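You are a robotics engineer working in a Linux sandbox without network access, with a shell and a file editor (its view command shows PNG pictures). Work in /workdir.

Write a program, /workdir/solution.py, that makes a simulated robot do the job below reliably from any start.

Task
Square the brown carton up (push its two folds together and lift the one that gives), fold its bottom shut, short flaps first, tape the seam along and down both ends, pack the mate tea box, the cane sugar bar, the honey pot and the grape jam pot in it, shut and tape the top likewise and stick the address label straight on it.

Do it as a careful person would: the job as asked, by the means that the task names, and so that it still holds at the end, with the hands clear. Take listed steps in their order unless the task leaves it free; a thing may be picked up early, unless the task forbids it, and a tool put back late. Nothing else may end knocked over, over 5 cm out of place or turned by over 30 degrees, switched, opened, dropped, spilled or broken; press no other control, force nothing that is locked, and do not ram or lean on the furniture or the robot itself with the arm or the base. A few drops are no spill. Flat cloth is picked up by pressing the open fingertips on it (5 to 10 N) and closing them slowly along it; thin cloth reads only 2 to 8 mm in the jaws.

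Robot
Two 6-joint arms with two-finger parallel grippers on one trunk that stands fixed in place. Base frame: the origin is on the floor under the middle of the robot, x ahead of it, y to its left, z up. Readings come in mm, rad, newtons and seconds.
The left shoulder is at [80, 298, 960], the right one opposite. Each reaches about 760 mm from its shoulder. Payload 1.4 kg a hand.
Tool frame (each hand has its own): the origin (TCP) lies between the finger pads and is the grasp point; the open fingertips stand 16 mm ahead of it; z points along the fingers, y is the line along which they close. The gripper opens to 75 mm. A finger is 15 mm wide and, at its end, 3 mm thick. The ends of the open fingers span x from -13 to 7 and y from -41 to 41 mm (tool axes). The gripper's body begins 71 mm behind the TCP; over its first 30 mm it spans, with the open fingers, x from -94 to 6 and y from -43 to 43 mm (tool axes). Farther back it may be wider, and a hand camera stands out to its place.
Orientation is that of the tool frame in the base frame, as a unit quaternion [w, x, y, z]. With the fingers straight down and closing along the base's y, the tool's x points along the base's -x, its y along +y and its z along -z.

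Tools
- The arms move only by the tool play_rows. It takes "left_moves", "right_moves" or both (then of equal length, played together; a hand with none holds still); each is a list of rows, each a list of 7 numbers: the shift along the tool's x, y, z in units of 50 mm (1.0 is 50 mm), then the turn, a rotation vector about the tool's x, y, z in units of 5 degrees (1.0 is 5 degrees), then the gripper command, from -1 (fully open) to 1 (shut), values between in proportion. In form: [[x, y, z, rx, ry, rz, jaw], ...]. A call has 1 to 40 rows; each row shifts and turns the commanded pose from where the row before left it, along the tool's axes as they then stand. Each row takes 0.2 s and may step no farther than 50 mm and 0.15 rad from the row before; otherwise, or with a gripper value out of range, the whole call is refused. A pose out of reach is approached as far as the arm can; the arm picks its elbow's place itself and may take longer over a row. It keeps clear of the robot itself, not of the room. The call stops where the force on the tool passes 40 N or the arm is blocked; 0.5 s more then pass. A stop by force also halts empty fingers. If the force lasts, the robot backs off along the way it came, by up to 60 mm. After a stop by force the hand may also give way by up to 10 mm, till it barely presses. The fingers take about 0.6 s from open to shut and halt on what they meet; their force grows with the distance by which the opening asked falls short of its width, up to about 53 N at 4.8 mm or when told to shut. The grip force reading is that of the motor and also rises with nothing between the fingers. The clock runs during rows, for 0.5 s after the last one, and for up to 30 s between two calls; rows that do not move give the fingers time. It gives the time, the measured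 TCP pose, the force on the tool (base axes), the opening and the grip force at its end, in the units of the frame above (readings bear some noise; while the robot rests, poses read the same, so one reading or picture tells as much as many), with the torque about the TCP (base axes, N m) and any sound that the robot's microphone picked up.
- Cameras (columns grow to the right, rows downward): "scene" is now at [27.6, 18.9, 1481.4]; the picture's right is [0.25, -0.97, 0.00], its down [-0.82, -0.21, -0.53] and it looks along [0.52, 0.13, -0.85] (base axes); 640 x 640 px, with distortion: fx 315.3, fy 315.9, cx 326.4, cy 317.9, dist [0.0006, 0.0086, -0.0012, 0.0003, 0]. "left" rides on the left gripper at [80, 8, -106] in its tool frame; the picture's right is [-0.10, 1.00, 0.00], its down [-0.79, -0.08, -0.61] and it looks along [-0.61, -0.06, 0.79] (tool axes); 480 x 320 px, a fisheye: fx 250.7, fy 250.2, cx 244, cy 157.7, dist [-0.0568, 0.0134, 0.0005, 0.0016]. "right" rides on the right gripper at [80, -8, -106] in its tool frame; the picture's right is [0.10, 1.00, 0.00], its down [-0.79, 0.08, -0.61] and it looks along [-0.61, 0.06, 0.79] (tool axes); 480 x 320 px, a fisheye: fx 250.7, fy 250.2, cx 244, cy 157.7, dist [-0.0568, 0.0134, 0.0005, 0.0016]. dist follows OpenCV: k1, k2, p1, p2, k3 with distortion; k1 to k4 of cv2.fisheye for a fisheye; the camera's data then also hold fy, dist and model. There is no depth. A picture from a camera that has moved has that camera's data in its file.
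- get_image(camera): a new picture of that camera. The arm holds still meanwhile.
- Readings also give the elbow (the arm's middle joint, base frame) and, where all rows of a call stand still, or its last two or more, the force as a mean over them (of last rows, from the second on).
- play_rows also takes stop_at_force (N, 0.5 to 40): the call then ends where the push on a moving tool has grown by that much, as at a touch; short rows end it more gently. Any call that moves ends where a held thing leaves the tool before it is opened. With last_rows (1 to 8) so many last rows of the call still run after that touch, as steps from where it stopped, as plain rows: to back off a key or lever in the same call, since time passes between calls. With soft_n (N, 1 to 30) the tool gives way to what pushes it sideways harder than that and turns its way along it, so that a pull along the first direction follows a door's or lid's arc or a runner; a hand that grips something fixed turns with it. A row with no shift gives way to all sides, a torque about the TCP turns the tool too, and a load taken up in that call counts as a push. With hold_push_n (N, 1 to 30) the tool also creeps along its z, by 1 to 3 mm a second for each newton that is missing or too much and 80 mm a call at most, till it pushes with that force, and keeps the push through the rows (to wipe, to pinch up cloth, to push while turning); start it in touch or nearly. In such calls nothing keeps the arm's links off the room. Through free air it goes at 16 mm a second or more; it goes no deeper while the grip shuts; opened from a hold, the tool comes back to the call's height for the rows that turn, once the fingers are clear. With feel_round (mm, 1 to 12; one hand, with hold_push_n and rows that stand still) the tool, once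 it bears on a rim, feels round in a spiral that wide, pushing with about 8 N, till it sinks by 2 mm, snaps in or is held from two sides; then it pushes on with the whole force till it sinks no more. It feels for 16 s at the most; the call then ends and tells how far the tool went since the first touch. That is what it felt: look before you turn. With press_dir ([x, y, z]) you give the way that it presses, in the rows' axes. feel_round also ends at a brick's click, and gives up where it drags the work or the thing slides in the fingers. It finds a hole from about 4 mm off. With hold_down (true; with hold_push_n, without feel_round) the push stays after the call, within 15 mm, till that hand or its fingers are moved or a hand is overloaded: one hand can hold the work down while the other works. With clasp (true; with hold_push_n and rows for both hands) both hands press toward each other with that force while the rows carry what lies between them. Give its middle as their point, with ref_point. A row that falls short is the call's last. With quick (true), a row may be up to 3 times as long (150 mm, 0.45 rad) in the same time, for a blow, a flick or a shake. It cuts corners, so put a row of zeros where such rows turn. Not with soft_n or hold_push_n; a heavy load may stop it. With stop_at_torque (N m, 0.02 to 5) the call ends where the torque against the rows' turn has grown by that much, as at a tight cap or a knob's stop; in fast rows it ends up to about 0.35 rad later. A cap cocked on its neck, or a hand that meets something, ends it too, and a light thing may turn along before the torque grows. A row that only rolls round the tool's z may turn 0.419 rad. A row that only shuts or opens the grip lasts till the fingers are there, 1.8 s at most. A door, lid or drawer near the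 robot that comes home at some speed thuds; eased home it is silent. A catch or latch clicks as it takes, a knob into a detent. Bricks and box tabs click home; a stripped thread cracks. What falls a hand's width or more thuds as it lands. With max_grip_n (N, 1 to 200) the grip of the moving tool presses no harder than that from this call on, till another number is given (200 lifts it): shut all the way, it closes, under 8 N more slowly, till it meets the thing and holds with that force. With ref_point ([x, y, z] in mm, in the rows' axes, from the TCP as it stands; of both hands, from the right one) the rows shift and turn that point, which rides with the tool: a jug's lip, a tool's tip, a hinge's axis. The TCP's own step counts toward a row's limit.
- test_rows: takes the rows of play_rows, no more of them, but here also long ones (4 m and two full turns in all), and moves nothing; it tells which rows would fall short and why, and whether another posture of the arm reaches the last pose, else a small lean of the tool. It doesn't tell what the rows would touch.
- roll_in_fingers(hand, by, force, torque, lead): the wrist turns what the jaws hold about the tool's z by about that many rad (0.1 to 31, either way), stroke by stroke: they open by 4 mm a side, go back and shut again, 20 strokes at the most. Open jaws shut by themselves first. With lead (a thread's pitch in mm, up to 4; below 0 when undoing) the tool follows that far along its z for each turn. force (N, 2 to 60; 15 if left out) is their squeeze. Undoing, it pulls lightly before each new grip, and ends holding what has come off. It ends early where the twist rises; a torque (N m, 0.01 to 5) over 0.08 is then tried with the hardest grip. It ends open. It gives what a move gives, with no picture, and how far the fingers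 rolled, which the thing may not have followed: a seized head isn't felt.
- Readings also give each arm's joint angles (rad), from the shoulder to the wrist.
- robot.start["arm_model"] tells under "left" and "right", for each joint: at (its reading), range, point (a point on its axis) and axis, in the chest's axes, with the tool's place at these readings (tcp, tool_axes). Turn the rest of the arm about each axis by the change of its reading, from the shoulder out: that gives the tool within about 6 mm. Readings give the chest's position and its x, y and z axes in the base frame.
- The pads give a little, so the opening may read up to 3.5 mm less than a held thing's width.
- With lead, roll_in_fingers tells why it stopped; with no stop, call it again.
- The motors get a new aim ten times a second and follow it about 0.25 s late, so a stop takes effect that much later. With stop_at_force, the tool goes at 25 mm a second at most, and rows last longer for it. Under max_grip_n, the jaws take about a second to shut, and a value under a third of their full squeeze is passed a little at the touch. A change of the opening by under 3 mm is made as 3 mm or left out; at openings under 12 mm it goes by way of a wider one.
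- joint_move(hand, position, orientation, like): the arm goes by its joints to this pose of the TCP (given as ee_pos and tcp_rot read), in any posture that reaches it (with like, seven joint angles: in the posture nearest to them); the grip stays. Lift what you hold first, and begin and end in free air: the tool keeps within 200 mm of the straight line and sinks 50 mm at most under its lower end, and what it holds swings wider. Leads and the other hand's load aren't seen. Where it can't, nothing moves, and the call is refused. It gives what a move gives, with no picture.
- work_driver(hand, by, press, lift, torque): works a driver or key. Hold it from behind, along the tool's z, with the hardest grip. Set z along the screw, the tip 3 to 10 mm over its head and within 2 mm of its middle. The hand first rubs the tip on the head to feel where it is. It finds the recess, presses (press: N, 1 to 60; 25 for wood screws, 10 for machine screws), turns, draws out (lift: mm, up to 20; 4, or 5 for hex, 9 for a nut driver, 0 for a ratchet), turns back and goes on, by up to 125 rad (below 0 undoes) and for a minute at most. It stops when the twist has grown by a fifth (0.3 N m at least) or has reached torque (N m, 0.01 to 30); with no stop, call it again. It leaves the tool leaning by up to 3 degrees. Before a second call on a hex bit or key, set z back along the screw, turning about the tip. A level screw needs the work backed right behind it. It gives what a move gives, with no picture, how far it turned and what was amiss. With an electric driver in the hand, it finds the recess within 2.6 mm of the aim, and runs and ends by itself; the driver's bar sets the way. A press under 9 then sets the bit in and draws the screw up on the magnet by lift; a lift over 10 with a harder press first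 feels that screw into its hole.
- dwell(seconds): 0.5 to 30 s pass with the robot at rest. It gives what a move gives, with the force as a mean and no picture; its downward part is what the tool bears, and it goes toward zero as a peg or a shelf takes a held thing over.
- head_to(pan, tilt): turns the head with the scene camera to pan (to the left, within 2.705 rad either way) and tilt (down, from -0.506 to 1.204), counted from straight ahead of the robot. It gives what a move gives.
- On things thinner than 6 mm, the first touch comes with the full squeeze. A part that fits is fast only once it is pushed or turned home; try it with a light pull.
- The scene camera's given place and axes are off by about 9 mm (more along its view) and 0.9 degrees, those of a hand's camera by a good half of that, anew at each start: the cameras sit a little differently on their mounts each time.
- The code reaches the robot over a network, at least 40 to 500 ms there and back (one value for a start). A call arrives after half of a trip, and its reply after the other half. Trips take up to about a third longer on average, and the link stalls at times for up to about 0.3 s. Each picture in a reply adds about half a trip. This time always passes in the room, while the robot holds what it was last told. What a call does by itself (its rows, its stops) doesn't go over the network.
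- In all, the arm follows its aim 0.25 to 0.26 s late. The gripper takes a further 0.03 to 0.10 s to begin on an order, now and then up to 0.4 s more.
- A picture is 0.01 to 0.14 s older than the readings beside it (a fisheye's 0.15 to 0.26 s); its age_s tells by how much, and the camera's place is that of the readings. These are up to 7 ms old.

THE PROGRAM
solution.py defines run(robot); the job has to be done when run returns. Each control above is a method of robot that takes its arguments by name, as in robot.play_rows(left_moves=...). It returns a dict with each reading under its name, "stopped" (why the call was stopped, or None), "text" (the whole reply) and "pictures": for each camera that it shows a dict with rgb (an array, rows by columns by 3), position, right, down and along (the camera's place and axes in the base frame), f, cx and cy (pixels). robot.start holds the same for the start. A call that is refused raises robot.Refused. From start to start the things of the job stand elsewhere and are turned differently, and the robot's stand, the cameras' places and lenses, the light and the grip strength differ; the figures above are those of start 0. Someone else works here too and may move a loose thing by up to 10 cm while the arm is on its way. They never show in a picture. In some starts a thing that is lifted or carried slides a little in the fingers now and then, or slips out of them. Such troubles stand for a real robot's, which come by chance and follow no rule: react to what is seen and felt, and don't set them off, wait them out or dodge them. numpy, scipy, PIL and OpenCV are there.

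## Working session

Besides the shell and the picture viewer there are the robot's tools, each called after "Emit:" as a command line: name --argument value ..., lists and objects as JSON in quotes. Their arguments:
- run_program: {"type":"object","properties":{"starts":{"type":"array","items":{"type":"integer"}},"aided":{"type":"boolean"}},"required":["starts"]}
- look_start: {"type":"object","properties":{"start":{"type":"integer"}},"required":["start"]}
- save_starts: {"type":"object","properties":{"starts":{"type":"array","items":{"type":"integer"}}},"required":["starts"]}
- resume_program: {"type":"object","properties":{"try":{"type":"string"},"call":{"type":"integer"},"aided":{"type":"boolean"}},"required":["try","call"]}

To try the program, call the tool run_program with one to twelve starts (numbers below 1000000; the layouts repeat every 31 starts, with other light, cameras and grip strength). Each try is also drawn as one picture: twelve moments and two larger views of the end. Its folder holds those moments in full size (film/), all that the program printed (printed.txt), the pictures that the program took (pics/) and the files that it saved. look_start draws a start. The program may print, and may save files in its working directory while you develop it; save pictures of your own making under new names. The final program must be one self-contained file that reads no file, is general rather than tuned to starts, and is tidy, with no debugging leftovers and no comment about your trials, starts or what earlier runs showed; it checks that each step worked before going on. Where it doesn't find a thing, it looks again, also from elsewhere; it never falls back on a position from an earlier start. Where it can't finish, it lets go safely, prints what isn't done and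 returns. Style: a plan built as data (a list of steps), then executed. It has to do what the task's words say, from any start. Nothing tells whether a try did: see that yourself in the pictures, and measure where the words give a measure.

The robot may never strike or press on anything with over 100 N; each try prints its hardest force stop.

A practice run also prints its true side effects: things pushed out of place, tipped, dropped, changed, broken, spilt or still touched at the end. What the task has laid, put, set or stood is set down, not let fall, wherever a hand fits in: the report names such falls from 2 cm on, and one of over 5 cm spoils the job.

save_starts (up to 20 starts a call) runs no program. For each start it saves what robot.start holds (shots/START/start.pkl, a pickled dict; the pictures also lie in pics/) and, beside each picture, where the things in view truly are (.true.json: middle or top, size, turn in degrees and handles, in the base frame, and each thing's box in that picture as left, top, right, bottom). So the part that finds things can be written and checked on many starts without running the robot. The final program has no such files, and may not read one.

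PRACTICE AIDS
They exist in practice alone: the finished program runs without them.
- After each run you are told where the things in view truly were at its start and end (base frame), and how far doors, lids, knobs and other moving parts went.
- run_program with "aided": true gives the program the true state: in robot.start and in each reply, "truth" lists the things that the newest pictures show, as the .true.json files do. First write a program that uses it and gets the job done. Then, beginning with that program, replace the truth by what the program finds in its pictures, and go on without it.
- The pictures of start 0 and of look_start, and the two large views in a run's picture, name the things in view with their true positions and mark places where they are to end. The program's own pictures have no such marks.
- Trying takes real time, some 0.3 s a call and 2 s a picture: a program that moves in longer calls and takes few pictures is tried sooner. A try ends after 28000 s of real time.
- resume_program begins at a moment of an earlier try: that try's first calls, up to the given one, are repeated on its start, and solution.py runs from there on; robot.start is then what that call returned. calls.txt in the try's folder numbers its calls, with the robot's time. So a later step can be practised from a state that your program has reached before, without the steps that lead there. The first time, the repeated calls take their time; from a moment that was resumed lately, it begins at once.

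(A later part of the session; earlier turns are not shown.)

```bash
cd /workdir; cat src/40_things.py src/50_vision.py
```

```text
# ---------------------------------------------------------------- the things of the job

TABLE = 740.0
LENGTH, WIDTH, HEIGHT, FLAP, CARD = 224.0, 154.0, 101.0, 75.0, 4.0
GOODS = {"tea": (95, 52, 42), "sugar": (80, 48, 36), "honey": (52, 52, 46), "jam": (52, 52, 46)}
POTS = ("honey", "jam")


def solids(name, pose):
    """The obstacles that a thing makes at this x, y and yaw."""
    axes = rot_z(pose[2])

    def at(x, y, z):
        return vec(*pose[:2], TABLE) + axes @ vec(x, y, z)

    if name in POTS:
        return [Can(at(0, 0, 23), 26, 46)]
    if name in GOODS:
        return [Box(at(0, 0, GOODS[name][2] / 2), GOODS[name], axes)]
    return {"label": [Box(at(26, 0, 37), (118, 120, 75), axes), Box(at(0, 0, 74), (114, 76, 2), axes)],
            "gun": [Can(at(0, 0, 29), 53, 58), Box(at(-121, -32, 24), (122, 24, 48), axes),
                    Box(at(-60, -30, 29), (50, 50, 58), axes), Box(at(85, -32, 28), (100, 28, 56), axes @ rot_z(-38))],
            "leaflet": [Box(at(20, 0, 120), (50, 430, 330), axes @ rot_y(30))]}[name]


class Carton:
    """The carton: its middle, its axes (x along the long walls, z through the ends) and its corner angle.

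    Flap angles count from open (0) to shut (90), for the ends +z and -z and the walls +x, -x, +y and -y."""

    def __init__(self, centre, axes, upper=(0, 0, 0, 0), lower=(0, 0, 0, 0), corner=90):
        self.centre, self.axes, self.corner = np.asarray(centre, float), axes, corner
        self.upper, self.lower = list(upper), list(lower)

    def but(self, **changes):
        return Carton(**{**vars(self), **changes})

    def folded(self, angles):
        """The same carton with the upper flaps of this dict at their angles."""
        return self.but(upper=[angles.get(index, angle) for index, angle in enumerate(self.upper)])

    def place(self, x=0.0, y=0.0, z=0.0):
        return self.centre + np.stack(np.broadcast_arrays(x, y, z), -1) @ self.axes.T

    def wall(self, index):
        """Middle, outward normal and width of a wall."""
        sign, across = (1, -1)[index % 2], self.axes @ heading(self.corner)
        if index < 2:
            return self.centre + sign * self.axes[:, 0] * LENGTH / 2, sign * np.cross(across, self.axes[:, 2]), WIDTH
        return self.centre + sign * across * WIDTH / 2, sign * self.axes[:, 1], LENGTH

    def flap(self, index, angle, end=1):
        """Middle of the hinge, direction from it to the free edge and outward normal of a flap."""
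        middle, normal, _ = self.wall(index)
        up, cos, sin = self.axes[:, 2] * end, np.cos(angle * DEG), np.sin(angle * DEG)
        return middle + up * (HEIGHT / 2 - CARD * (index < 2)), up * cos - normal * sin, normal * cos + up * sin

    def boxes(self, work=(), skip=(), by=TIPS):
        """The panels as obstacles. Walls are numbered 0 to 3, upper flaps 4 to 7 and lower flaps 8 to 11."""
        parts = []
        for index in range(4):
            middle, normal, width = self.wall(index)
            parts.append((middle, normal, self.axes[:, 2], width + CARD, HEIGHT))
        for end, angles in ((1, self.upper), (-1, self.lower)):
            for index, angle in enumerate(angles):
                hinge, along, normal = self.flap(index, angle, end)
                parts.append((hinge + along * FLAP / 2, normal, along, self.wall(index)[2] - 6, FLAP))
        return [Box(middle, (CARD, width, length), np.column_stack([normal, np.cross(along, normal), along]),
                    by * (k in work)) for k, (middle, normal, along, width, length) in enumerate(parts) if k not in skip]

    def outline(self):
        """Points along the edges of all panels."""
        along = np.linspace(-1, 1, 7)
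        rim = np.array([(0, a, b) for a in along for b in (-1, 1)] + [(0, a, 0) for a in (-1, 0, 1)])
        return np.vstack([box.centre + rim * box.half @ box.axes.T for box in self.boxes()])

    def room(self, things):
        points = self.outline()
        return min(thing.distance(points).min() for thing in things)

    def rested(self, above=0.0):
        return self.but(centre=self.centre + Z * (TABLE + CARD / 2 + above - self.outline()[:, 2].min()))


def lying(front, yaw, corner):
    """The carton on the long wall whose middle is at `front`. Its end +z is the bottom."""
    axes = rot_z(yaw) @ rot_x(90)
    return Carton(vec(*front[:2], TABLE + CARD / 2) + axes @ heading(corner) * WIDTH / 2, axes, corner=corner)


def standing(x, y, yaw, **state):
    return Carton(vec(x, y, 0), rot_z(yaw), **state).rested()


def carried(first, last, above=15.0):
    """The states of the carton as it is lifted, turned and set down again."""
    turn = to_rotvec(last.axes @ first.axes.T)
    steps = int(max(norm(turn) / (18 * DEG), norm(last.centre - first.centre) / 60, 1)) + 2
    return [first] + [first.but(centre=first.centre + (last.centre - first.centre) * part,
                                axes=from_rotvec(turn * part) @ first.axes).rested(above)
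                      for part in np.linspace(0, 1, steps)] + [last]


# ---------------------------------------------------------------- finding things in pictures
# A tone is log(red / green), log(blue / green) and log(green), counted from the table's own colour.

TONES = {"table": ((0, 0, -0.25), (0.1, 0.12, 0.8)), "card": ((0.33, -0.12, -0.45), (0.13, 0.15, 0.7)),
         "white": ((0.15, 0.19, 0.3), (0.1, 0.1, 0.4)), "sugar": ((0.2, 0.04, 0.25), (0.08, 0.1, 0.25)),
         "jam": ((0.72, 0.9, -1.0), (0.3, 0.35, 0.6)), "honey": ((0.24, -0.6, 0.17), (0.13, 0.25, 0.3)),
         "tea": ((-0.3, -0.38, -0.3), (0.19, 0.24, 0.6)), "red": ((1.25, 0.15, -1.0), (0.5, 0.3, 0.7)),
         "dark": ((0.15, 0.22, -1.9), (0.25, 0.3, 0.8))}


def sample(image, pixels):
    """The picture's values at these pixels, not a number outside it."""
    flat = np.ascontiguousarray(pixels, np.float32).reshape(-1, 1, 2)
    parts = [cv2.remap(image, part, None, cv2.INTER_LINEAR, borderValue=[np.nan] * 4)
             for part in np.array_split(flat, len(flat) // 30000 + 1)]
    return np.concatenate(parts).reshape(pixels.shape[:-1] + image.shape[2:])


def tones_of(view, balls):
    """The picture's tones, not a number where these spheres hide the room."""
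    light = np.log(cv2.GaussianBlur(view.rgb.astype(np.float32), (0, 0), 0.6) + 4)
    tones = np.dstack([light[..., 0] - light[..., 1], light[..., 2] - light[..., 1], light[..., 1]])
    top = sample(tones, view.project(np.column_stack(grid(range(380, 740, 12), range(-520, 520, 12), [TABLE]))))
    green = top[(top[:, 0] < -0.04) & (top[:, 1] < -0.04) & (top[:, 2] > 4.3)]
    tones -= np.median(green, axis=0) if len(green) > 30 else vec(-0.17, -0.18, 5.14)
    hidden = np.zeros(tones.shape[:2], np.uint8)
    for part in balls:
        for ray, pixel, radius in zip(part.centres - view.position, view.project(part.centres), part.radii):
            if ray @ view.axes[:, 2] > radius + 15:
                cv2.circle(hidden, pixel.astype(int).tolist(), int(view.focal[0] * (radius + 4) / norm(ray)) + 3, 1, -1)
    tones[hidden > 0] = np.nan
    return tones


def likeness(tones, name):
    """From 0 to 1, how much each pixel has this colour."""
    middle, spread = TONES[name]
    return 1 / (1 + (((tones - np.float32(middle)) / np.float32(spread)) ** 2).sum(-1) ** 3)


def line(a, b, inside, step=8):
    """Edge points: rows of a point, the edge's direction and a direction to its inside."""
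    count = max(1, int(norm(b - a) / step))
    points = a + (b - a) * ((np.arange(count) + 0.5) / count)[:, None]
    return np.stack([points, np.tile(unit(b - a), (count, 1)), unit(inside - points)], 1)


def rim(corners, step=8):
    return np.vstack([line(a, b, np.mean(corners, 0), step) for a, b in zip(corners, np.roll(corners, -1, 0))])


def disc(middle, radius):
    return rim(middle + heading(np.arange(0, 360, 15)) * radius)


def oblong(middle, length, width):
    return rim(middle + np.array([(1, 1, 0), (-1, 1, 0), (-1, -1, 0), (1, -1, 0)]) * vec(length, width, 0) / 2)


def block(middle, size, eye):
    """The edges that bound a cuboid as it is seen from the eye."""
    half, edges = vec(*size) / 2, []
    for k, a, b in zip(*grid(range(3), (-1, 1), (-1, 1))):
        along, u, v = np.roll(np.eye(3), -int(k), 0)
        point = middle + (a * u + b * v) * half
        if a * u @ (eye - point) * (b * v @ (eye - point)) < 0:
            edges.append(line(point - along * half, point + along * half, middle))
    return np.vstack(edges)


def placed(edges, pose):
    """Edges moved to a pose on the table: x, y and yaw."""
    moved = edges @ rot_z(pose[2]).T
    moved[:, 0, :2] += pose[:2]
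    return moved


def across(view, edges):
    """Where edge points lie in the picture, and the picture's direction out of the edge."""
    at, ahead, inside = view.project(np.stack([edges[:, 0] + shift for shift in (0, edges[:, 1], edges[:, 2])]))
    out = unit((ahead - at)[:, ::-1] * vec(1, -1) + 1e-9)
    return at, out * np.where((out * (inside - at)).sum(-1) > 0, -1, 1)[:, None]


def steps_found(image, at, out, reach):
    """Across each edge point, how far off the picture's value falls most, and by how much."""
    offsets = np.arange(-reach - 1.5, reach + 1.6, 0.5)
    profile = sample(image, at[:, None] + out[:, None] * offsets[:, None])
    fall = profile[:, :-4] - profile[:, 4:]
    fall = np.nan_to_num(norm(fall) if fall.ndim == 3 else fall)
    best = (fall * np.exp(-0.5 * (offsets[2:-2] / reach) ** 2))[:, 1:-1].argmax(1) + 1
    before, peak, after = (fall[np.arange(len(at)), best + k] for k in (-1, 0, 1))
    nudge = np.clip(0.25 * (after - before) / np.maximum(2 * peak - before - after, 1e-3), -0.25, 0.25)
    return offsets[2:-2][best] + nudge, peak


def refine(model, start, spread, reaches, usable=None, first=None):
    """Fits numbers so that a model's edges lie on those in the pictures; also gives the trust in each point.

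    model(numbers) lists (view, image, edges); usable(numbers) may give a weight for each edge point."""
    numbers, spread = np.array(start if first is None else first, float), np.asarray(spread, float)
    for reach in reaches:
        found = []
        for view, image, edges in model(numbers):
            at, out = across(view, edges)
            offset, strength = steps_found(image, at, out, reach)
            found.append((at + out * offset[:, None], out, np.clip(strength * 4 - 0.6, 0, 1)))
        target, out, weight = map(np.concatenate, zip(*found))
        weight = weight * (usable(numbers) if usable else 1)

        def miss(trial):
            return ((np.vstack([view.project(edges[:, 0]) for view, _, edges in model(trial)]) - target) * out).sum(-1)

        now, change = miss(numbers), np.zeros(len(numbers))
        slope = np.column_stack([(miss(numbers + step) - now) * 50 for step in np.diag(spread / 50)])
        for _ in range(6):
            trust = weight / (1 + ((now + slope @ change) / (0.6 + reach / 4)) ** 2) ** 2
            change = -np.linalg.solve(slope.T * trust @ slope / 2 + np.eye(len(numbers)),
                                      slope.T * trust @ now / 2 + (numbers - start) / spread)
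        numbers = numbers + change * spread
    return numbers, trust


class Look:
    """How a thing looks: its colour, that round it, its size and its edges for an eye in its own frame."""

    def __init__(self, colour, ground, size, edges, turns=(0, 180), solid=False):
        self.colour, self.ground, self.size, self.edges, self.turns, self.solid = colour, ground, size, edges, turns, solid

    def image(self, view):
        return 1 - likeness(view.tones, self.ground) if self.solid else likeness(view.tones, self.colour)

    def outline(self, view, pose):
        return self.edges((view.position - vec(*pose[:2], 0)) @ rot_z(pose[2]))

    def spot(self, view, low, high):
        """The place within these bounds where a patch of the thing's colour and size stands out most."""
        x, y = np.meshgrid(*[np.arange(a - 60, b + 60, 4.0) for a, b in zip(low, high)])
        tones = sample(view.tones, view.project(np.dstack([x, y, np.full(x.shape, TABLE + self.size[2])])))
        colour, ground = (np.nan_to_num(likeness(tones, name)) for name in (self.colour, self.ground))
        inner, outer = (int(self.size[1] / 4),) * 2, (int(self.size[0] / 4) + 12,) * 2
        score = (cv2.blur(colour, inner) + 0.3 * cv2.blur(ground - colour, outer))[15:-15, 15:-15]
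        best = np.unravel_index(score.argmax(), score.shape)
        return vec(x[15:, 15:][best], y[15:, 15:][best])

    def find(self, view, low, high):
        """The thing's pose within these bounds, and how much of its outline shows there (0 to 1)."""
        image, middle, options = self.image(view), self.spot(view, low, high), []
        shifts = np.column_stack(grid(*[np.linspace(-1, 1, 15) * (12 + self.size[1] / 6)] * 2, [0]))
        centre = vec(*middle, TABLE + self.size[2])
        moves = view.project(centre + shifts) - view.project(centre)
        for yaw in np.arange(*self.turns, 900 / self.size[0]):
            at, out = across(view, placed(self.outline(view, (*middle, yaw)), (*middle, yaw)))
            fall = sum(sample(image, at - out * d + moves[:, None]) - sample(image, at + out * d + moves[:, None])
                       for d in (1.5, 3.5))
            scores = np.nan_to_num(fall).mean(1)
            options.append((scores.max(), vec(*middle + shifts[scores.argmax(), :2], yaw)))
        pose = max(options, key=lambda option: option[0])[1]
        edges = self.outline(view, pose)
        pose, trust = refine(lambda pose: [(view, image, placed(edges, pose))], pose, (10, 10, 10), (5, 3, 2))
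        return pose, trust.mean()


def box_look(colour):
    size = GOODS[colour]
    return Look(colour, "table", size, lambda eye: block(Z * (TABLE + size[2] / 2), size, eye), solid=True)


def pot_look(colour):
    return Look(colour, "table", GOODS[colour], lambda eye: disc(Z * (TABLE + 45), 25.5), turns=(0, 1))


LOOKS = {"flat": Look("card", "table", (370, 251, 11), lambda eye: oblong(Z * (TABLE + 10), 371, 252)),
         "tea": box_look("tea"), "sugar": box_look("sugar"),
         "honey": pot_look("honey"), "jam": pot_look("jam"),
         "label": Look("white", "dark", (114, 76, 75), lambda eye: oblong(Z * (TABLE + 75), 114, 76)),
         "gun": Look("red", "table", (72, 72, 57), lambda eye: np.vstack(
             [disc(Z * (TABLE + 57), 36), block(vec(-121, -30.5, TABLE + 29), (118, 19, 36), eye)]), turns=(0, 360)),
         "leaflet": Look("white", "table", (422, 400, 132), lambda eye: rim(
             vec(0, 0, TABLE + 132) + np.outer((-1, -1, 1, 1), (75, 0, 131)) + np.outer((1, -1, -1, 1), Y * 211)), (-35, 35))}
WORK_AREA, BACK_AREA = ((290, -620), (730, 580)), ((690, -400), (960, 300))


def darker_way(view, pose, points):
    """The pose, turned half round if these points of the thing are darker then."""
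    poses = [pose, vec(*pose[:2], wrap(pose[2] + 180))]
    return min(poses, key=lambda pose: np.nanmean(sample(view.tones, view.project(
        points @ rot_z(pose[2]).T + vec(*pose[:2], TABLE)))[..., 2].min(-1)))


SLOTS = np.stack(np.broadcast_arrays(np.arange(-39, -26, 2), np.r_[-115:-55:8, 60:120:8][:, None], 12), -1)
FEEDER_BACK = np.stack(np.broadcast_arrays(np.arange(66, 80, 4), np.arange(-40, 41, 10)[:, None], 73), -1)
PANEL_CORNERS = np.array([(0, 1, 1), (0, -1, 1), (0, -1, -1), (0, 1, -1)])


def panel_corners(boxes):
    return np.array([box.centre + PANEL_CORNERS * box.half @ box.axes.T for box in boxes])


def panel_edges(boxes):
    corners, parts = panel_corners(boxes), np.linspace(0.06, 0.94, 12)[:, None, None, None]
    along = np.roll(corners, -1, 1) - corners
    points = corners + along * parts
    return np.stack(np.broadcast_arrays(points, unit(along), unit(corners.mean(1, keepdims=True) - points)), -2).reshape(-1, 3, 3)


def in_sight(eye, points, boxes):
    """Which of the points no panel hides."""
    seen = np.ones(len(points), bool)
    for box in boxes:
        start, way = (points - box.centre) @ box.axes, unit(eye - points) @ box.axes
        far = -start[:, 0] / np.where(abs(way[:, 0]) > 1e-6, way[:, 0], 1e-6)
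        seen &= (far < 5) | (np.abs(start + way * far[:, None]) > box.half + 2)[:, 1:].any(1)
    return seen


def silhouette(view, boxes):
    mask = np.zeros(view.rgb.shape[:2], np.uint8)
    for corners in view.project(panel_corners(boxes)):
        cv2.fillConvexPoly(mask, np.rint(corners * 16).astype(np.int32), 1, shift=4)
    return mask


def fit_carton(view, expected):
    """The carton's place, corner and upper flaps in the scene picture, and how much of it looks like card."""
    upright = expected.axes[2, 2] > 0.7
    cover = np.nan_to_num(likeness(view.tones, "card") - likeness(view.tones, "table") - likeness(view.tones, "white") / 2)
    shades = view.tones * np.float32((3, 2, 1.5))

    def state(numbers):
        x, y, turn, corner, *upper = numbers
        height = expected.centre[2] if upright else TABLE + CARD / 2 + np.sin(corner * DEG) * WIDTH / 2
        return expected.but(centre=vec(x, y, height), axes=rot_z(turn) @ expected.axes, corner=corner, upper=upper)

    def best_shift(numbers):
        carton = state(numbers)
        mask = silhouette(view, carton.boxes())
        left, top, wide, high = cv2.boundingRect(mask)
        window = np.pad(cover, 45)[top:top + high + 90, left:left + wide + 90]
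        _, score, _, at = cv2.minMaxLoc(cv2.matchTemplate(window, np.float32(mask[top:top + high, left:left + wide]), cv2.TM_CCORR))
        return score, np.r_[view.at_height(view.project(carton.centre) + at - 45, carton.centre[2])[:2], numbers[2:]]

    def evidence(numbers):
        boxes = state(numbers).boxes()
        edges = panel_edges(boxes)
        edges = edges[in_sight(view.position, edges[:, 0], boxes)]
        strength = steps_found(shades, *across(view, edges), 1)[1]
        return (np.minimum(strength, 0.45) - 0.22).sum() + (cover * silhouette(view, boxes)).sum() / 25

    def scan(numbers, index, values):
        return max((np.r_[numbers[:index], value, numbers[index + 1:]] for value in values), key=evidence)

    def visible(numbers):
        boxes = state(numbers).boxes()
        return in_sight(view.position, panel_edges(boxes)[:, 0], boxes)

    def settled(numbers, reaches):
        return refine(lambda numbers: [(view, shades, panel_edges(state(numbers).boxes()))], numbers,
                      [8, 8, 5, 5] + [8 if upright else 0.5] * 4, reaches, visible)[0]

    numbers = vec(*expected.centre[:2], 0, expected.corner, *expected.upper)
    corners = expected.corner + np.arange(-30, 31, 10) if upright else np.r_[2, 15:121:12]
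    for turns, corners in ((range(-40, 41, 8), corners), (range(-6, 7, 2), None)):
        corners = numbers[3] + np.arange(-6, 7, 3) if corners is None else corners
        numbers = max((best_shift(np.r_[numbers[:2], numbers[2] + turn, max(2, corner), numbers[4:]])
                       for turn in turns for corner in corners), key=lambda option: option[0])[1]
    numbers = settled(numbers, (5, 3))
    for index in range(4, 8) if upright else ():
        numbers = scan(numbers, index, range(-16, 101, 4))
    carton = state(settled(numbers, (4, 3, 2)))
    carton.corner = max(2, carton.corner)
    mask = silhouette(view, carton.boxes()) > 0
    return carton, 1 - np.nanmean(likeness(view.tones[mask], "table") + likeness(view.tones[mask], "white")) * 4
```

```bash
cd /workdir; cat src/55_eyes.py src/60_plans.py src/62_gun_plans.py
```

```text
# ---------------------------------------------------------------- looking

HEAD = {"pan": 0.0, "tilt": 1.05}
SURVEY_POSTURES = {
    "left": ((17, 24, 118, 16, -58, -52), (-21, 47, 64, 65, -61, -36), (-46, 45, 58, 68, 25, -91),
             (-15, 38, 67, 73, 1, 6), (-57, 51, 64, 68, 34, 101), (0, -29, 156, 15, -17, 106)),
    "right": ((-22, 24, 109, 51, 55, 92), (31, -16, 149, -14, 28, 105), (53, 19, 98, 62, -31, 51),
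              (18, 29, 86, 48, -4, -35), (34, 41, 70, 78, -12, -100), (75, 32, 104, 30, -64, -98))}
CAMERA_SPREAD = {"scene": vec(8, 8, 10, 0.7, 0.7, 0.7), "left": vec(5, 5, 6, 0.45, 0.45, 0.45),
                 "right": vec(5, 5, 6, 0.45, 0.45, 0.45)}
LANDMARKS = ("flat", "honey", "jam", "label", "tea", "sugar")


class Eyes:
    """Takes pictures and knows how far off the cameras sit on their mounts."""

    def __init__(self, arms):
        self.arms, self.errors, self.mounts = arms, {camera: np.zeros(6) for camera in CAMERA_SPREAD}, {}
        for hand in HANDS:
            view, (point, axes) = View(arms.reply["pictures"][hand]), arms.read(hand)
            self.mounts[hand] = axes.T @ (view.position - point), axes.T @ view.axes

    def corrected(self, view, errors, offsets):
        if view.camera == "scene":
            return view.moved(errors["scene"])
        point, axes = forward(view.camera, view.joints + offsets[view.camera])
        other, (place, attitude), error = copy.copy(view), self.mounts[view.camera], errors[view.camera]
        other.position, other.axes = point + axes @ (place + error[:3]), axes @ from_rotvec(error[3:] * DEG) @ attitude
        return other

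    def raw(self, camera):
        view = View(self.arms.call("get_image", camera=camera)["pictures"][camera])
        view.camera = camera
        if camera in HANDS:
            axes = view.axes @ self.mounts[camera][1].T
            view.joints = inverse(camera, view.position - axes @ self.mounts[camera][0], axes, at=0)[0]
        view.tones = tones_of(self.corrected(view, self.errors, self.arms.offset), [self.arms.balls(hand) for hand in HANDS])
        return view

    def look(self, camera="scene"):
        return self.corrected(self.raw(camera), self.errors, self.arms.offset)

    def calibrate(self, views, poses):
        """Finds the joints' offsets and the cameras' errors with which all views agree on where the things are."""
        def unpack(numbers):
            sixes = numbers[:30].reshape(5, 6)
            return dict(zip(CAMERA_SPREAD, sixes)), dict(zip(HANDS, sixes[3:] * DEG)), dict(zip(poses, numbers[30:].reshape(-1, 3)))

        sights = [[(name, LOOKS[name].image(view), LOOKS[name].outline(view, pose)) for name, pose in poses.items()
                   if not np.isnan(sample(view.tones, view.project(vec(*pose[:2], TABLE)))).any() or name == "flat"]
                  for view in views]

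        def model(numbers):
            errors, offsets, places = unpack(numbers)
            return [(true, image, placed(edges, places[name])) for true, seen in
                    zip((self.corrected(view, errors, offsets) for view in views), sights) for name, image, edges in seen]

        start = np.r_[np.zeros(30), np.ravel(list(poses.values()))]
        spread = np.r_[np.ravel(list(CAMERA_SPREAD.values())), np.tile((1.2, 2, 2, 2.5, 2.5, 2.5), 2), np.tile((40, 40, 5), len(poses))]
        numbers, trust = refine(model, start, spread, (32, 22, 14, 9, 6, 4, 3))
        self.errors, self.arms.offset, _ = unpack(numbers)
        self.debug = numbers, trust, model
        return trust.mean()

    def carton(self, expected):
        carton, shown = fit_carton(self.look(), expected)
        if shown < 0.6:
            raise Trouble("the carton is not to be seen as it should stand")
        return carton


# ---------------------------------------------------------------- ways of handling the carton

FLOOR = [Box((750, 0, TABLE - 40), (940, 1500, 80), work=TIPS)]
UNKNOWN_ROOM = [Box((750, 0, TABLE), (940, 1500, 160)), Box((900, 0, 870), (440, 1000, 280))]


def worst(paths):
    return max(path.strain for path in paths)


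def effort(paths):
    return sum(path.strain + path.cost for path in paths)


def tight(gap, roomy=25):
    """The strain of a carried thing that passes another at this distance."""
    return strain(90, gap, roomy)


def hands_for(first, second):
    """Which of two places each hand takes: the left one takes that which lies farther to the left."""
    return dict(zip(HANDS, (0, 1) if first[1] > second[1] else (1, 0)))


def pinch_stations(cartons, index, obstacles, tilts, places, skip=()):
    """Stations for a hand that holds one upper flap through these states of the carton."""
    tilt, roll, place = grid(tilts, (0, 180), places)
    stations = []
    for carton in cartons:
        hinge, along, normal = carton.flap(index, carton.upper[index])
        edge = np.cross(normal, along)
        stations.append((hinge + along * 50 + edge * place[:, None],
                         np.column_stack([edge, normal, along]) @ pointing(0, tilt, 0, roll),
                         obstacles + carton.boxes(skip=skip), abs(tilt) / 200 + abs(place) / 200))
    return stations


def way_out(path, position, carton, index, far=60):
    """The posture from which a hand slides on to the flap that it pinches at this position of its path."""
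    q = path.q[position]
    return backed(path.hand, q, unit(carton.flap(index, carton.upper[index])[1] - forward(path.hand, q)[1][:, 2]) * far)


SQUARING = (2, 2, 2, 12, 30, 45, 60, 75, 90, 106, 122, 100, 80)


def squaring_paths(flat, obstacles, slide, stopper):
    """One hand stops the first fold while the other lifts the second; half open, the carton slides on by `slide`."""
    front, along, yaw = flat.wall(3)[0], flat.axes[:, 0], bearing(flat.axes[:, 0])
    corners = np.maximum(SQUARING, flat.corner)
    peaks = np.maximum.accumulate(corners)
    states = [lying(front + along * slide * max(0, peak - 60) / 62, yaw, corner) for peak, corner in zip(peaks, corners)]
    lean, roll, more = grid(range(-45, 46, 15), (90, 270), (-10, 0, 10))
    dislike = abs(lean) / 100 + abs(more) / 30
    options = []
    for offset in (0, -30, 30):
        stations = {hand: [] for hand in HANDS}
        for step, (carton, peak) in enumerate(zip(states, peaks)):
            gap, high = {0: (20, 75), 1: (20, 0), len(states) - 1: (20, 12)}.get(step, (0, 0))
            aside, raised = carton.axes[:, 2] * offset + Z * high, min(1, carton.corner / 90) ** 2
            first = carton.wall(3)[0] - along * (LENGTH / 2 + gap + 3) + aside + Z * 10 * (peak > 70)
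            second = carton.wall(0)[0] + carton.axes @ heading(carton.corner) * (WIDTH / 2 - 28 * raised) + aside
            second += along * (gap + 4 + max(0, 28 * raised * np.cos(carton.corner * DEG)))
            panels = lying(carton.wall(3)[0], yaw, min(carton.corner, 102)).boxes(work=range(12), by=FINGERS)
            stations[stopper].append((first, pointing(yaw, np.clip(peak - 58, STOP_TILT, 46) + more, lean, roll),
                                      FLOOR + obstacles + panels, dislike))
            stations[OTHER[stopper]].append((second, pointing(yaw + 180, LIFT_TILT + carton.corner / 12 + more, lean, roll),
                                             FLOOR + obstacles + carton.boxes(work=range(12), by=FINGERS), dislike))
        paths = pair_paths(stations, roomy=14)
        options.append((effort(paths.values()) + abs(offset) / 100, paths))
    cost, paths = min(options, key=lambda option: option[0])
    return cost + tight(min(carton.room(obstacles) for carton in states[4:]) + 3), paths, states


STOP_TILT, LIFT_TILT = 40, 3


def carrying_path(tube, goal, obstacles, flaps, above):
    """One hand pinches one of these flaps and carries the carton to its goal."""
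    states = carried(tube, goal.but(corner=tube.corner), above)
    options = []
    for index in flaps:
        places = range(-90, 91, 30) if index > 1 else (-50, -25, 0, 25, 50)
        stations = pinch_stations(states, index, FLOOR + obstacles, range(-90, 91, 10), places)
        options += [(Path(hand, stations, 36, rigid=True, roomy=14), index) for hand in HANDS]
    path, index = min(options, key=lambda option: effort(option[:1]))
    return effort([path]) + tight(min(carton.room(obstacles) for carton in states[2:]) + 3), path, index, states


def facing_flaps(carton, pair):
    """The short (0) or long (1) flap that each hand works on."""
    return {hand: 2 * pair + k for hand, k in hands_for(carton.wall(2 * pair)[0], carton.wall(2 * pair + 1)[0]).items()}


def shaping_paths(states, obstacles):
    """Each hand pinches a long flap, and together they take the carton through these states."""
    flaps = facing_flaps(states[-1], 1)
    stations = {hand: pinch_stations(states, flaps[hand], FLOOR + obstacles, range(-45, 46, 15), (-80, -40, 0, 40, 80))
                for hand in HANDS}
    paths = pair_paths(stations, opening=36, rigid=True, roomy=16)
    return effort(paths.values()) + tight(min(carton.room(obstacles) for carton in states[1:]) + 3), paths, states


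def slid(first, last):
    """The states of the standing carton as it slides from one place to another."""
    yaw, swing = bearing(first.axes[:, 0]), wrap(bearing(last.axes[:, 0]) - bearing(first.axes[:, 0]), 180)
    steps = int(max(abs(swing) / 18, norm(last.centre - first.centre) / 60, abs(last.corner - first.corner) / 22)) + 2
    return [first.but(centre=first.centre + (last.centre - first.centre) * vec(part, part, 0), axes=rot_z(yaw + swing * part),
                      corner=first.corner + (last.corner - first.corner) * part) for part in np.linspace(0, 1, steps)[1:]]


def short_flap_paths(carton, obstacles, deepest):
    """Both hands push the short flaps in, each with the pad of its outer finger."""
    angles = [0, 0] + list(np.linspace(15, deepest, 9))
    gaps = [0, 10] + [0] * 9
    flaps, stations = facing_flaps(carton, 0), {}
    tilt, lean, roll = grid(range(-30, 41, 10), range(-30, 31, 10), (90, 270))
    for hand, index in flaps.items():
        inward = -carton.wall(index)[1]
        axes = pointing(bearing(inward), tilt, lean, roll)
        ahead = axes[:, :, 1] * np.sign(axes[:, :, 1] @ inward)[:, None] * 22
        stations[hand] = []
        for step, (angle, gap) in enumerate(zip(angles, gaps)):
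            now = carton.folded({0: angle, 1: angle})
            hinge, along, normal = now.flap(index, angle)
            point = hinge + along * 58 + normal * (2 + gap) if step else hinge + along * 100 + normal * 14
            stations[hand].append((point + ahead, axes, obstacles + now.boxes(skip=[4 + index]),
                                   (lean / 20) ** 2 * 0.2 + ((tilt - angle / 4) / 20) ** 2 * 0.3))
    paths = pair_paths(stations, opening=44, roomy=10)
    for hand, path in paths.items():
        path.pushing = np.array([loaded(hand, q, -2 * carton.flap(flaps[hand], angle)[2] * (angle > 0))
                                 for q, angle in zip(path.q, angles)])
    return effort(paths.values()), paths


FIRST_FLAP = (0, 15, 30, 42, 50, 60, 68)
SECOND_FLAP = ((0, 30, 0), (0, 8, 0), (3, 0, 4), (12, 0, 7), (25, 0, 6), (40, 0, 4), (55, 0, 4), (70, 0, 4), (85, 0, 4),
               (92, 0, 6))


def long_flap_paths(carton, obstacles):
    """One hand turns the first long flap while the other keeps both short ones down and then pushes the second."""
    turner, helper, first, second = "left", "right", 2, 3
    away, level = carton.wall(second)[1], carton.folded({0: 90, 1: 90})
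    lean, swing = grid((0, -8, -16), (-10, 0, 10))
    axes = pointing(bearing(-carton.axes[:, 0]) + swing, 46, lean, 180)
    point = carton.place(-63, -swing, HEIGHT / 2 - 10)
    bridge = Path(helper, [(point + away * aside + Z * high, axes, obstacles, abs(lean + 8) / 30 + abs(swing) / 15)
                           for aside, high in ((0, 110), (0, 35), (0, 0), (20, 0), (30, 110))], 10, rigid=True)
    stations = []
    for step, angle in enumerate(FIRST_FLAP):
        near = [bridge.balls(3)] if step < 4 else []
        near += [level.folded({second: a}).boxes()[4 + second] for a in (20, 40, 60, 80)] * (step == 4)
        now = level.folded({first: angle, second: 90 * (step > 4)})
        stations += pinch_stations([now], first, obstacles + near, range(50, 81, 5), (-95, -85),
                                   skip=[4 + first])
    turn = Path(turner, stations, 6, rigid=True, roomy=10)
    tilt, lean, roll, place = grid((30, 45, 60), range(-45, 46, 15), range(0, 360, 45), range(-60, 61, 30))
    axes, stations = pointing(bearing(-away), tilt, lean, roll), []
    for angle, gap, _ in SECOND_FLAP:
        now = level.folded({first: 50, second: angle})
        hinge, along, normal = now.flap(second, angle)
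        point = hinge + along * 62 + normal * (2 + gap) + carton.axes[:, 0] * place[:, None]
        stations.append((touching(point, normal, axes), axes, obstacles + [turn.balls(4)] + now.boxes(work=[4 + second]),
                         (lean / 30) ** 2 * 0.2 + ((tilt - 45) / 20) ** 2 * 0.3 + abs(place) / 200))
    push = Path(helper, stations, 0, rigid=True, roomy=10)
    return effort([bridge, turn, push]), bridge, turn, push


def cheapest(options, good, tries=99):
    """The first plan that costs no more than `good`, else the best of those tried."""
    best = None
    for _, plan in zip(range(tries), options):
        best = plan if best is None or plan[0] < best[0] else best
        if best[0] <= good:
            break
    return best


def sound(plan, what):
    if plan[0] > 20:
        raise Trouble(f"there is no room or reach to {what}")
    return plan[1:]


def closing_places(things, lower, near):
    """Places where the flaps can be folded, the roomiest and nearest first."""
    places = [standing(x, y, yaw, lower=[lower] * 4) for x, y, yaw in
              zip(*grid(range(420, 501, 20), range(-70, 111, 30), (-64, -72)))]
    return sorted(places, key=lambda place: tight(place.room(things), 70) + norm((place.centre - near)[:2]) / 400
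                  + norm(place.centre[:2] - vec(460, -10)) / 200)


def standing_plan(tube, things):
    """Stands the lying tube bottom up, if possible where its flaps can be folded."""
    goals = closing_places(things, 0, tube.centre)[:12:3] + [standing(*tube.centre[:2], bearing(tube.axes[:, 0]))]
    return cheapest((carrying_path(tube, goal, things, [2], 15) for goal in goals), 3)


def dragging_plan(tube, things):
    """Drags the lying tube round until the left hand can stand it up."""
    places = [tube.but(centre=vec(x, y, tube.centre[2]), axes=rot_z(bearing(vec(x, y, 0) - arm_base("left")) - by) @ rot_x(90))
              for x, y, by in zip(*grid(range(450, 601, 30), range(-150, 61, 30), (14, 24)))]
    places.sort(key=lambda place: tight(place.room(things), 50) + norm(place.centre - tube.centre) / 150
                + norm(place.axes - tube.axes).sum() / 3)

    def plan(place):
        cost, *rest = carrying_path(tube, place, things, [0, 1], 2)
        return (cost + (cost < 20 and standing_plan(place, things)[0] / 2), *rest)

    return cheapest(map(plan, places), 4, 14)
# ---------------------------------------------------------------- ways of handling the tape gun
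# The gun's frame has its origin in the roller, x away from the handle and y toward the roll.

ROLLER, HUB = 12.0, vec(-115, 55, 0)
GUN_BALLS = np.array([(*(HUB + heading(angle) * 30 + Z * side), 24) for angle in range(0, 360, 60) for side in (-6, 6)]
                     + [(x, 24.5, 0, 16) for x in range(-285, -180, 25)] + [(-50, 18, z, 14) for z in (-14, 14)])
END = LENGTH / 2 + CARD / 2
TOP = HEIGHT / 2 + CARD
TAIL = 58.0


class GunGrip:
    """How the right hand holds the gun: the hand's axes in the gun's frame, and the gun's parts in the hand's."""

    weight = 4.6

    def __init__(self, along, tilt, roll):
        self.tip, self.axes = vec(along, 24.5, -16), pointing(0, tilt, 0, roll)
        self.at, self.centre = self.in_hand(vec(0, 0, 0)), self.in_hand(vec(-128, 45, 0))
        self.balls = np.column_stack([self.in_hand(GUN_BALLS[:, :3]), GUN_BALLS[:, 3]])

    def in_hand(self, points):
        return (points - self.tip) @ self.axes + TIP


CARRYING_GRIP, TAPING_GRIP = GunGrip(-205, 15, 0), GunGrip(-192, 10, 180)


def gun_axes(carton, pitch):
    """The gun upright over the seam, its roller lower than its handle by `pitch`."""
    return rot_z(bearing(carton.axes[:, 0])) @ rot_y(pitch) @ rot_x(90)


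STROKE = ((END + 55, TOP + 45, 80), (END + 45, TOP - TAIL, 86), (END + ROLLER, TOP - TAIL, 86), (END + ROLLER, TOP, 86),
          (END - 10, TOP + ROLLER, 80), (40, TOP + ROLLER, 80), (-40, TOP + ROLLER, 50), (-END + 10, TOP + ROLLER, 38),
          (-END - 2 * ROLLER, TOP, 35), (-END - ROLLER, TOP - TAIL, 35), (-END - ROLLER, TOP - TAIL, 65),
          (-END - 40, TOP + 40, 55))


def taping_paths(carton, obstacles):
    """The gun's stroke, the left hand's hold across the seam at its start, and its hold beside it at its end."""
    shut, grip = carton.folded(dict.fromkeys(range(4), 90)), TAPING_GRIP
    near, more = obstacles + shut.boxes(work=range(4, 8)), vec(-8, -4, 0, 4, 8)
    stroke = Path("right", [(shut.place(x, 0, z), gun_axes(shut, pitch + more) @ grip.axes, near, abs(more) / 10)
                            for x, z, pitch in STROKE], 22, grip.at, grip.balls, stride=50, roomy=10)
    tilt, roll = grid((10, 20, 30, 40), (0, 180))
    axes, clear = pointing(bearing(shut.axes[:, 0]), tilt, 0, roll), [stroke.balls(step) for step in range(6)]
    across = Path("left", [(shut.place(-78, 0, TOP + high), axes, near + clear, abs(tilt - 30) / 30)
                           for high in (85, 45, 20, 2)], FULL_OPENING, rigid=True, roomy=30)
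    tilt, lean, roll, place = grid(range(0, 46, 15), range(-45, 1, 15), range(-135, 181, 45), range(-30, 71, 25))
    axes, clear = pointing(bearing(shut.axes[:, 0]), tilt, lean, roll), [stroke.balls(step) for step in range(7, 11)]
    beside = Path("left", [(shut.place(place, 50, TOP + high), axes, near + clear, abs(lean) / 100 + tilt / 150)
                           for high in (45, 2)], 0, rigid=True, roomy=35)
    return effort([stroke, across, beside]), stroke, across, beside
```

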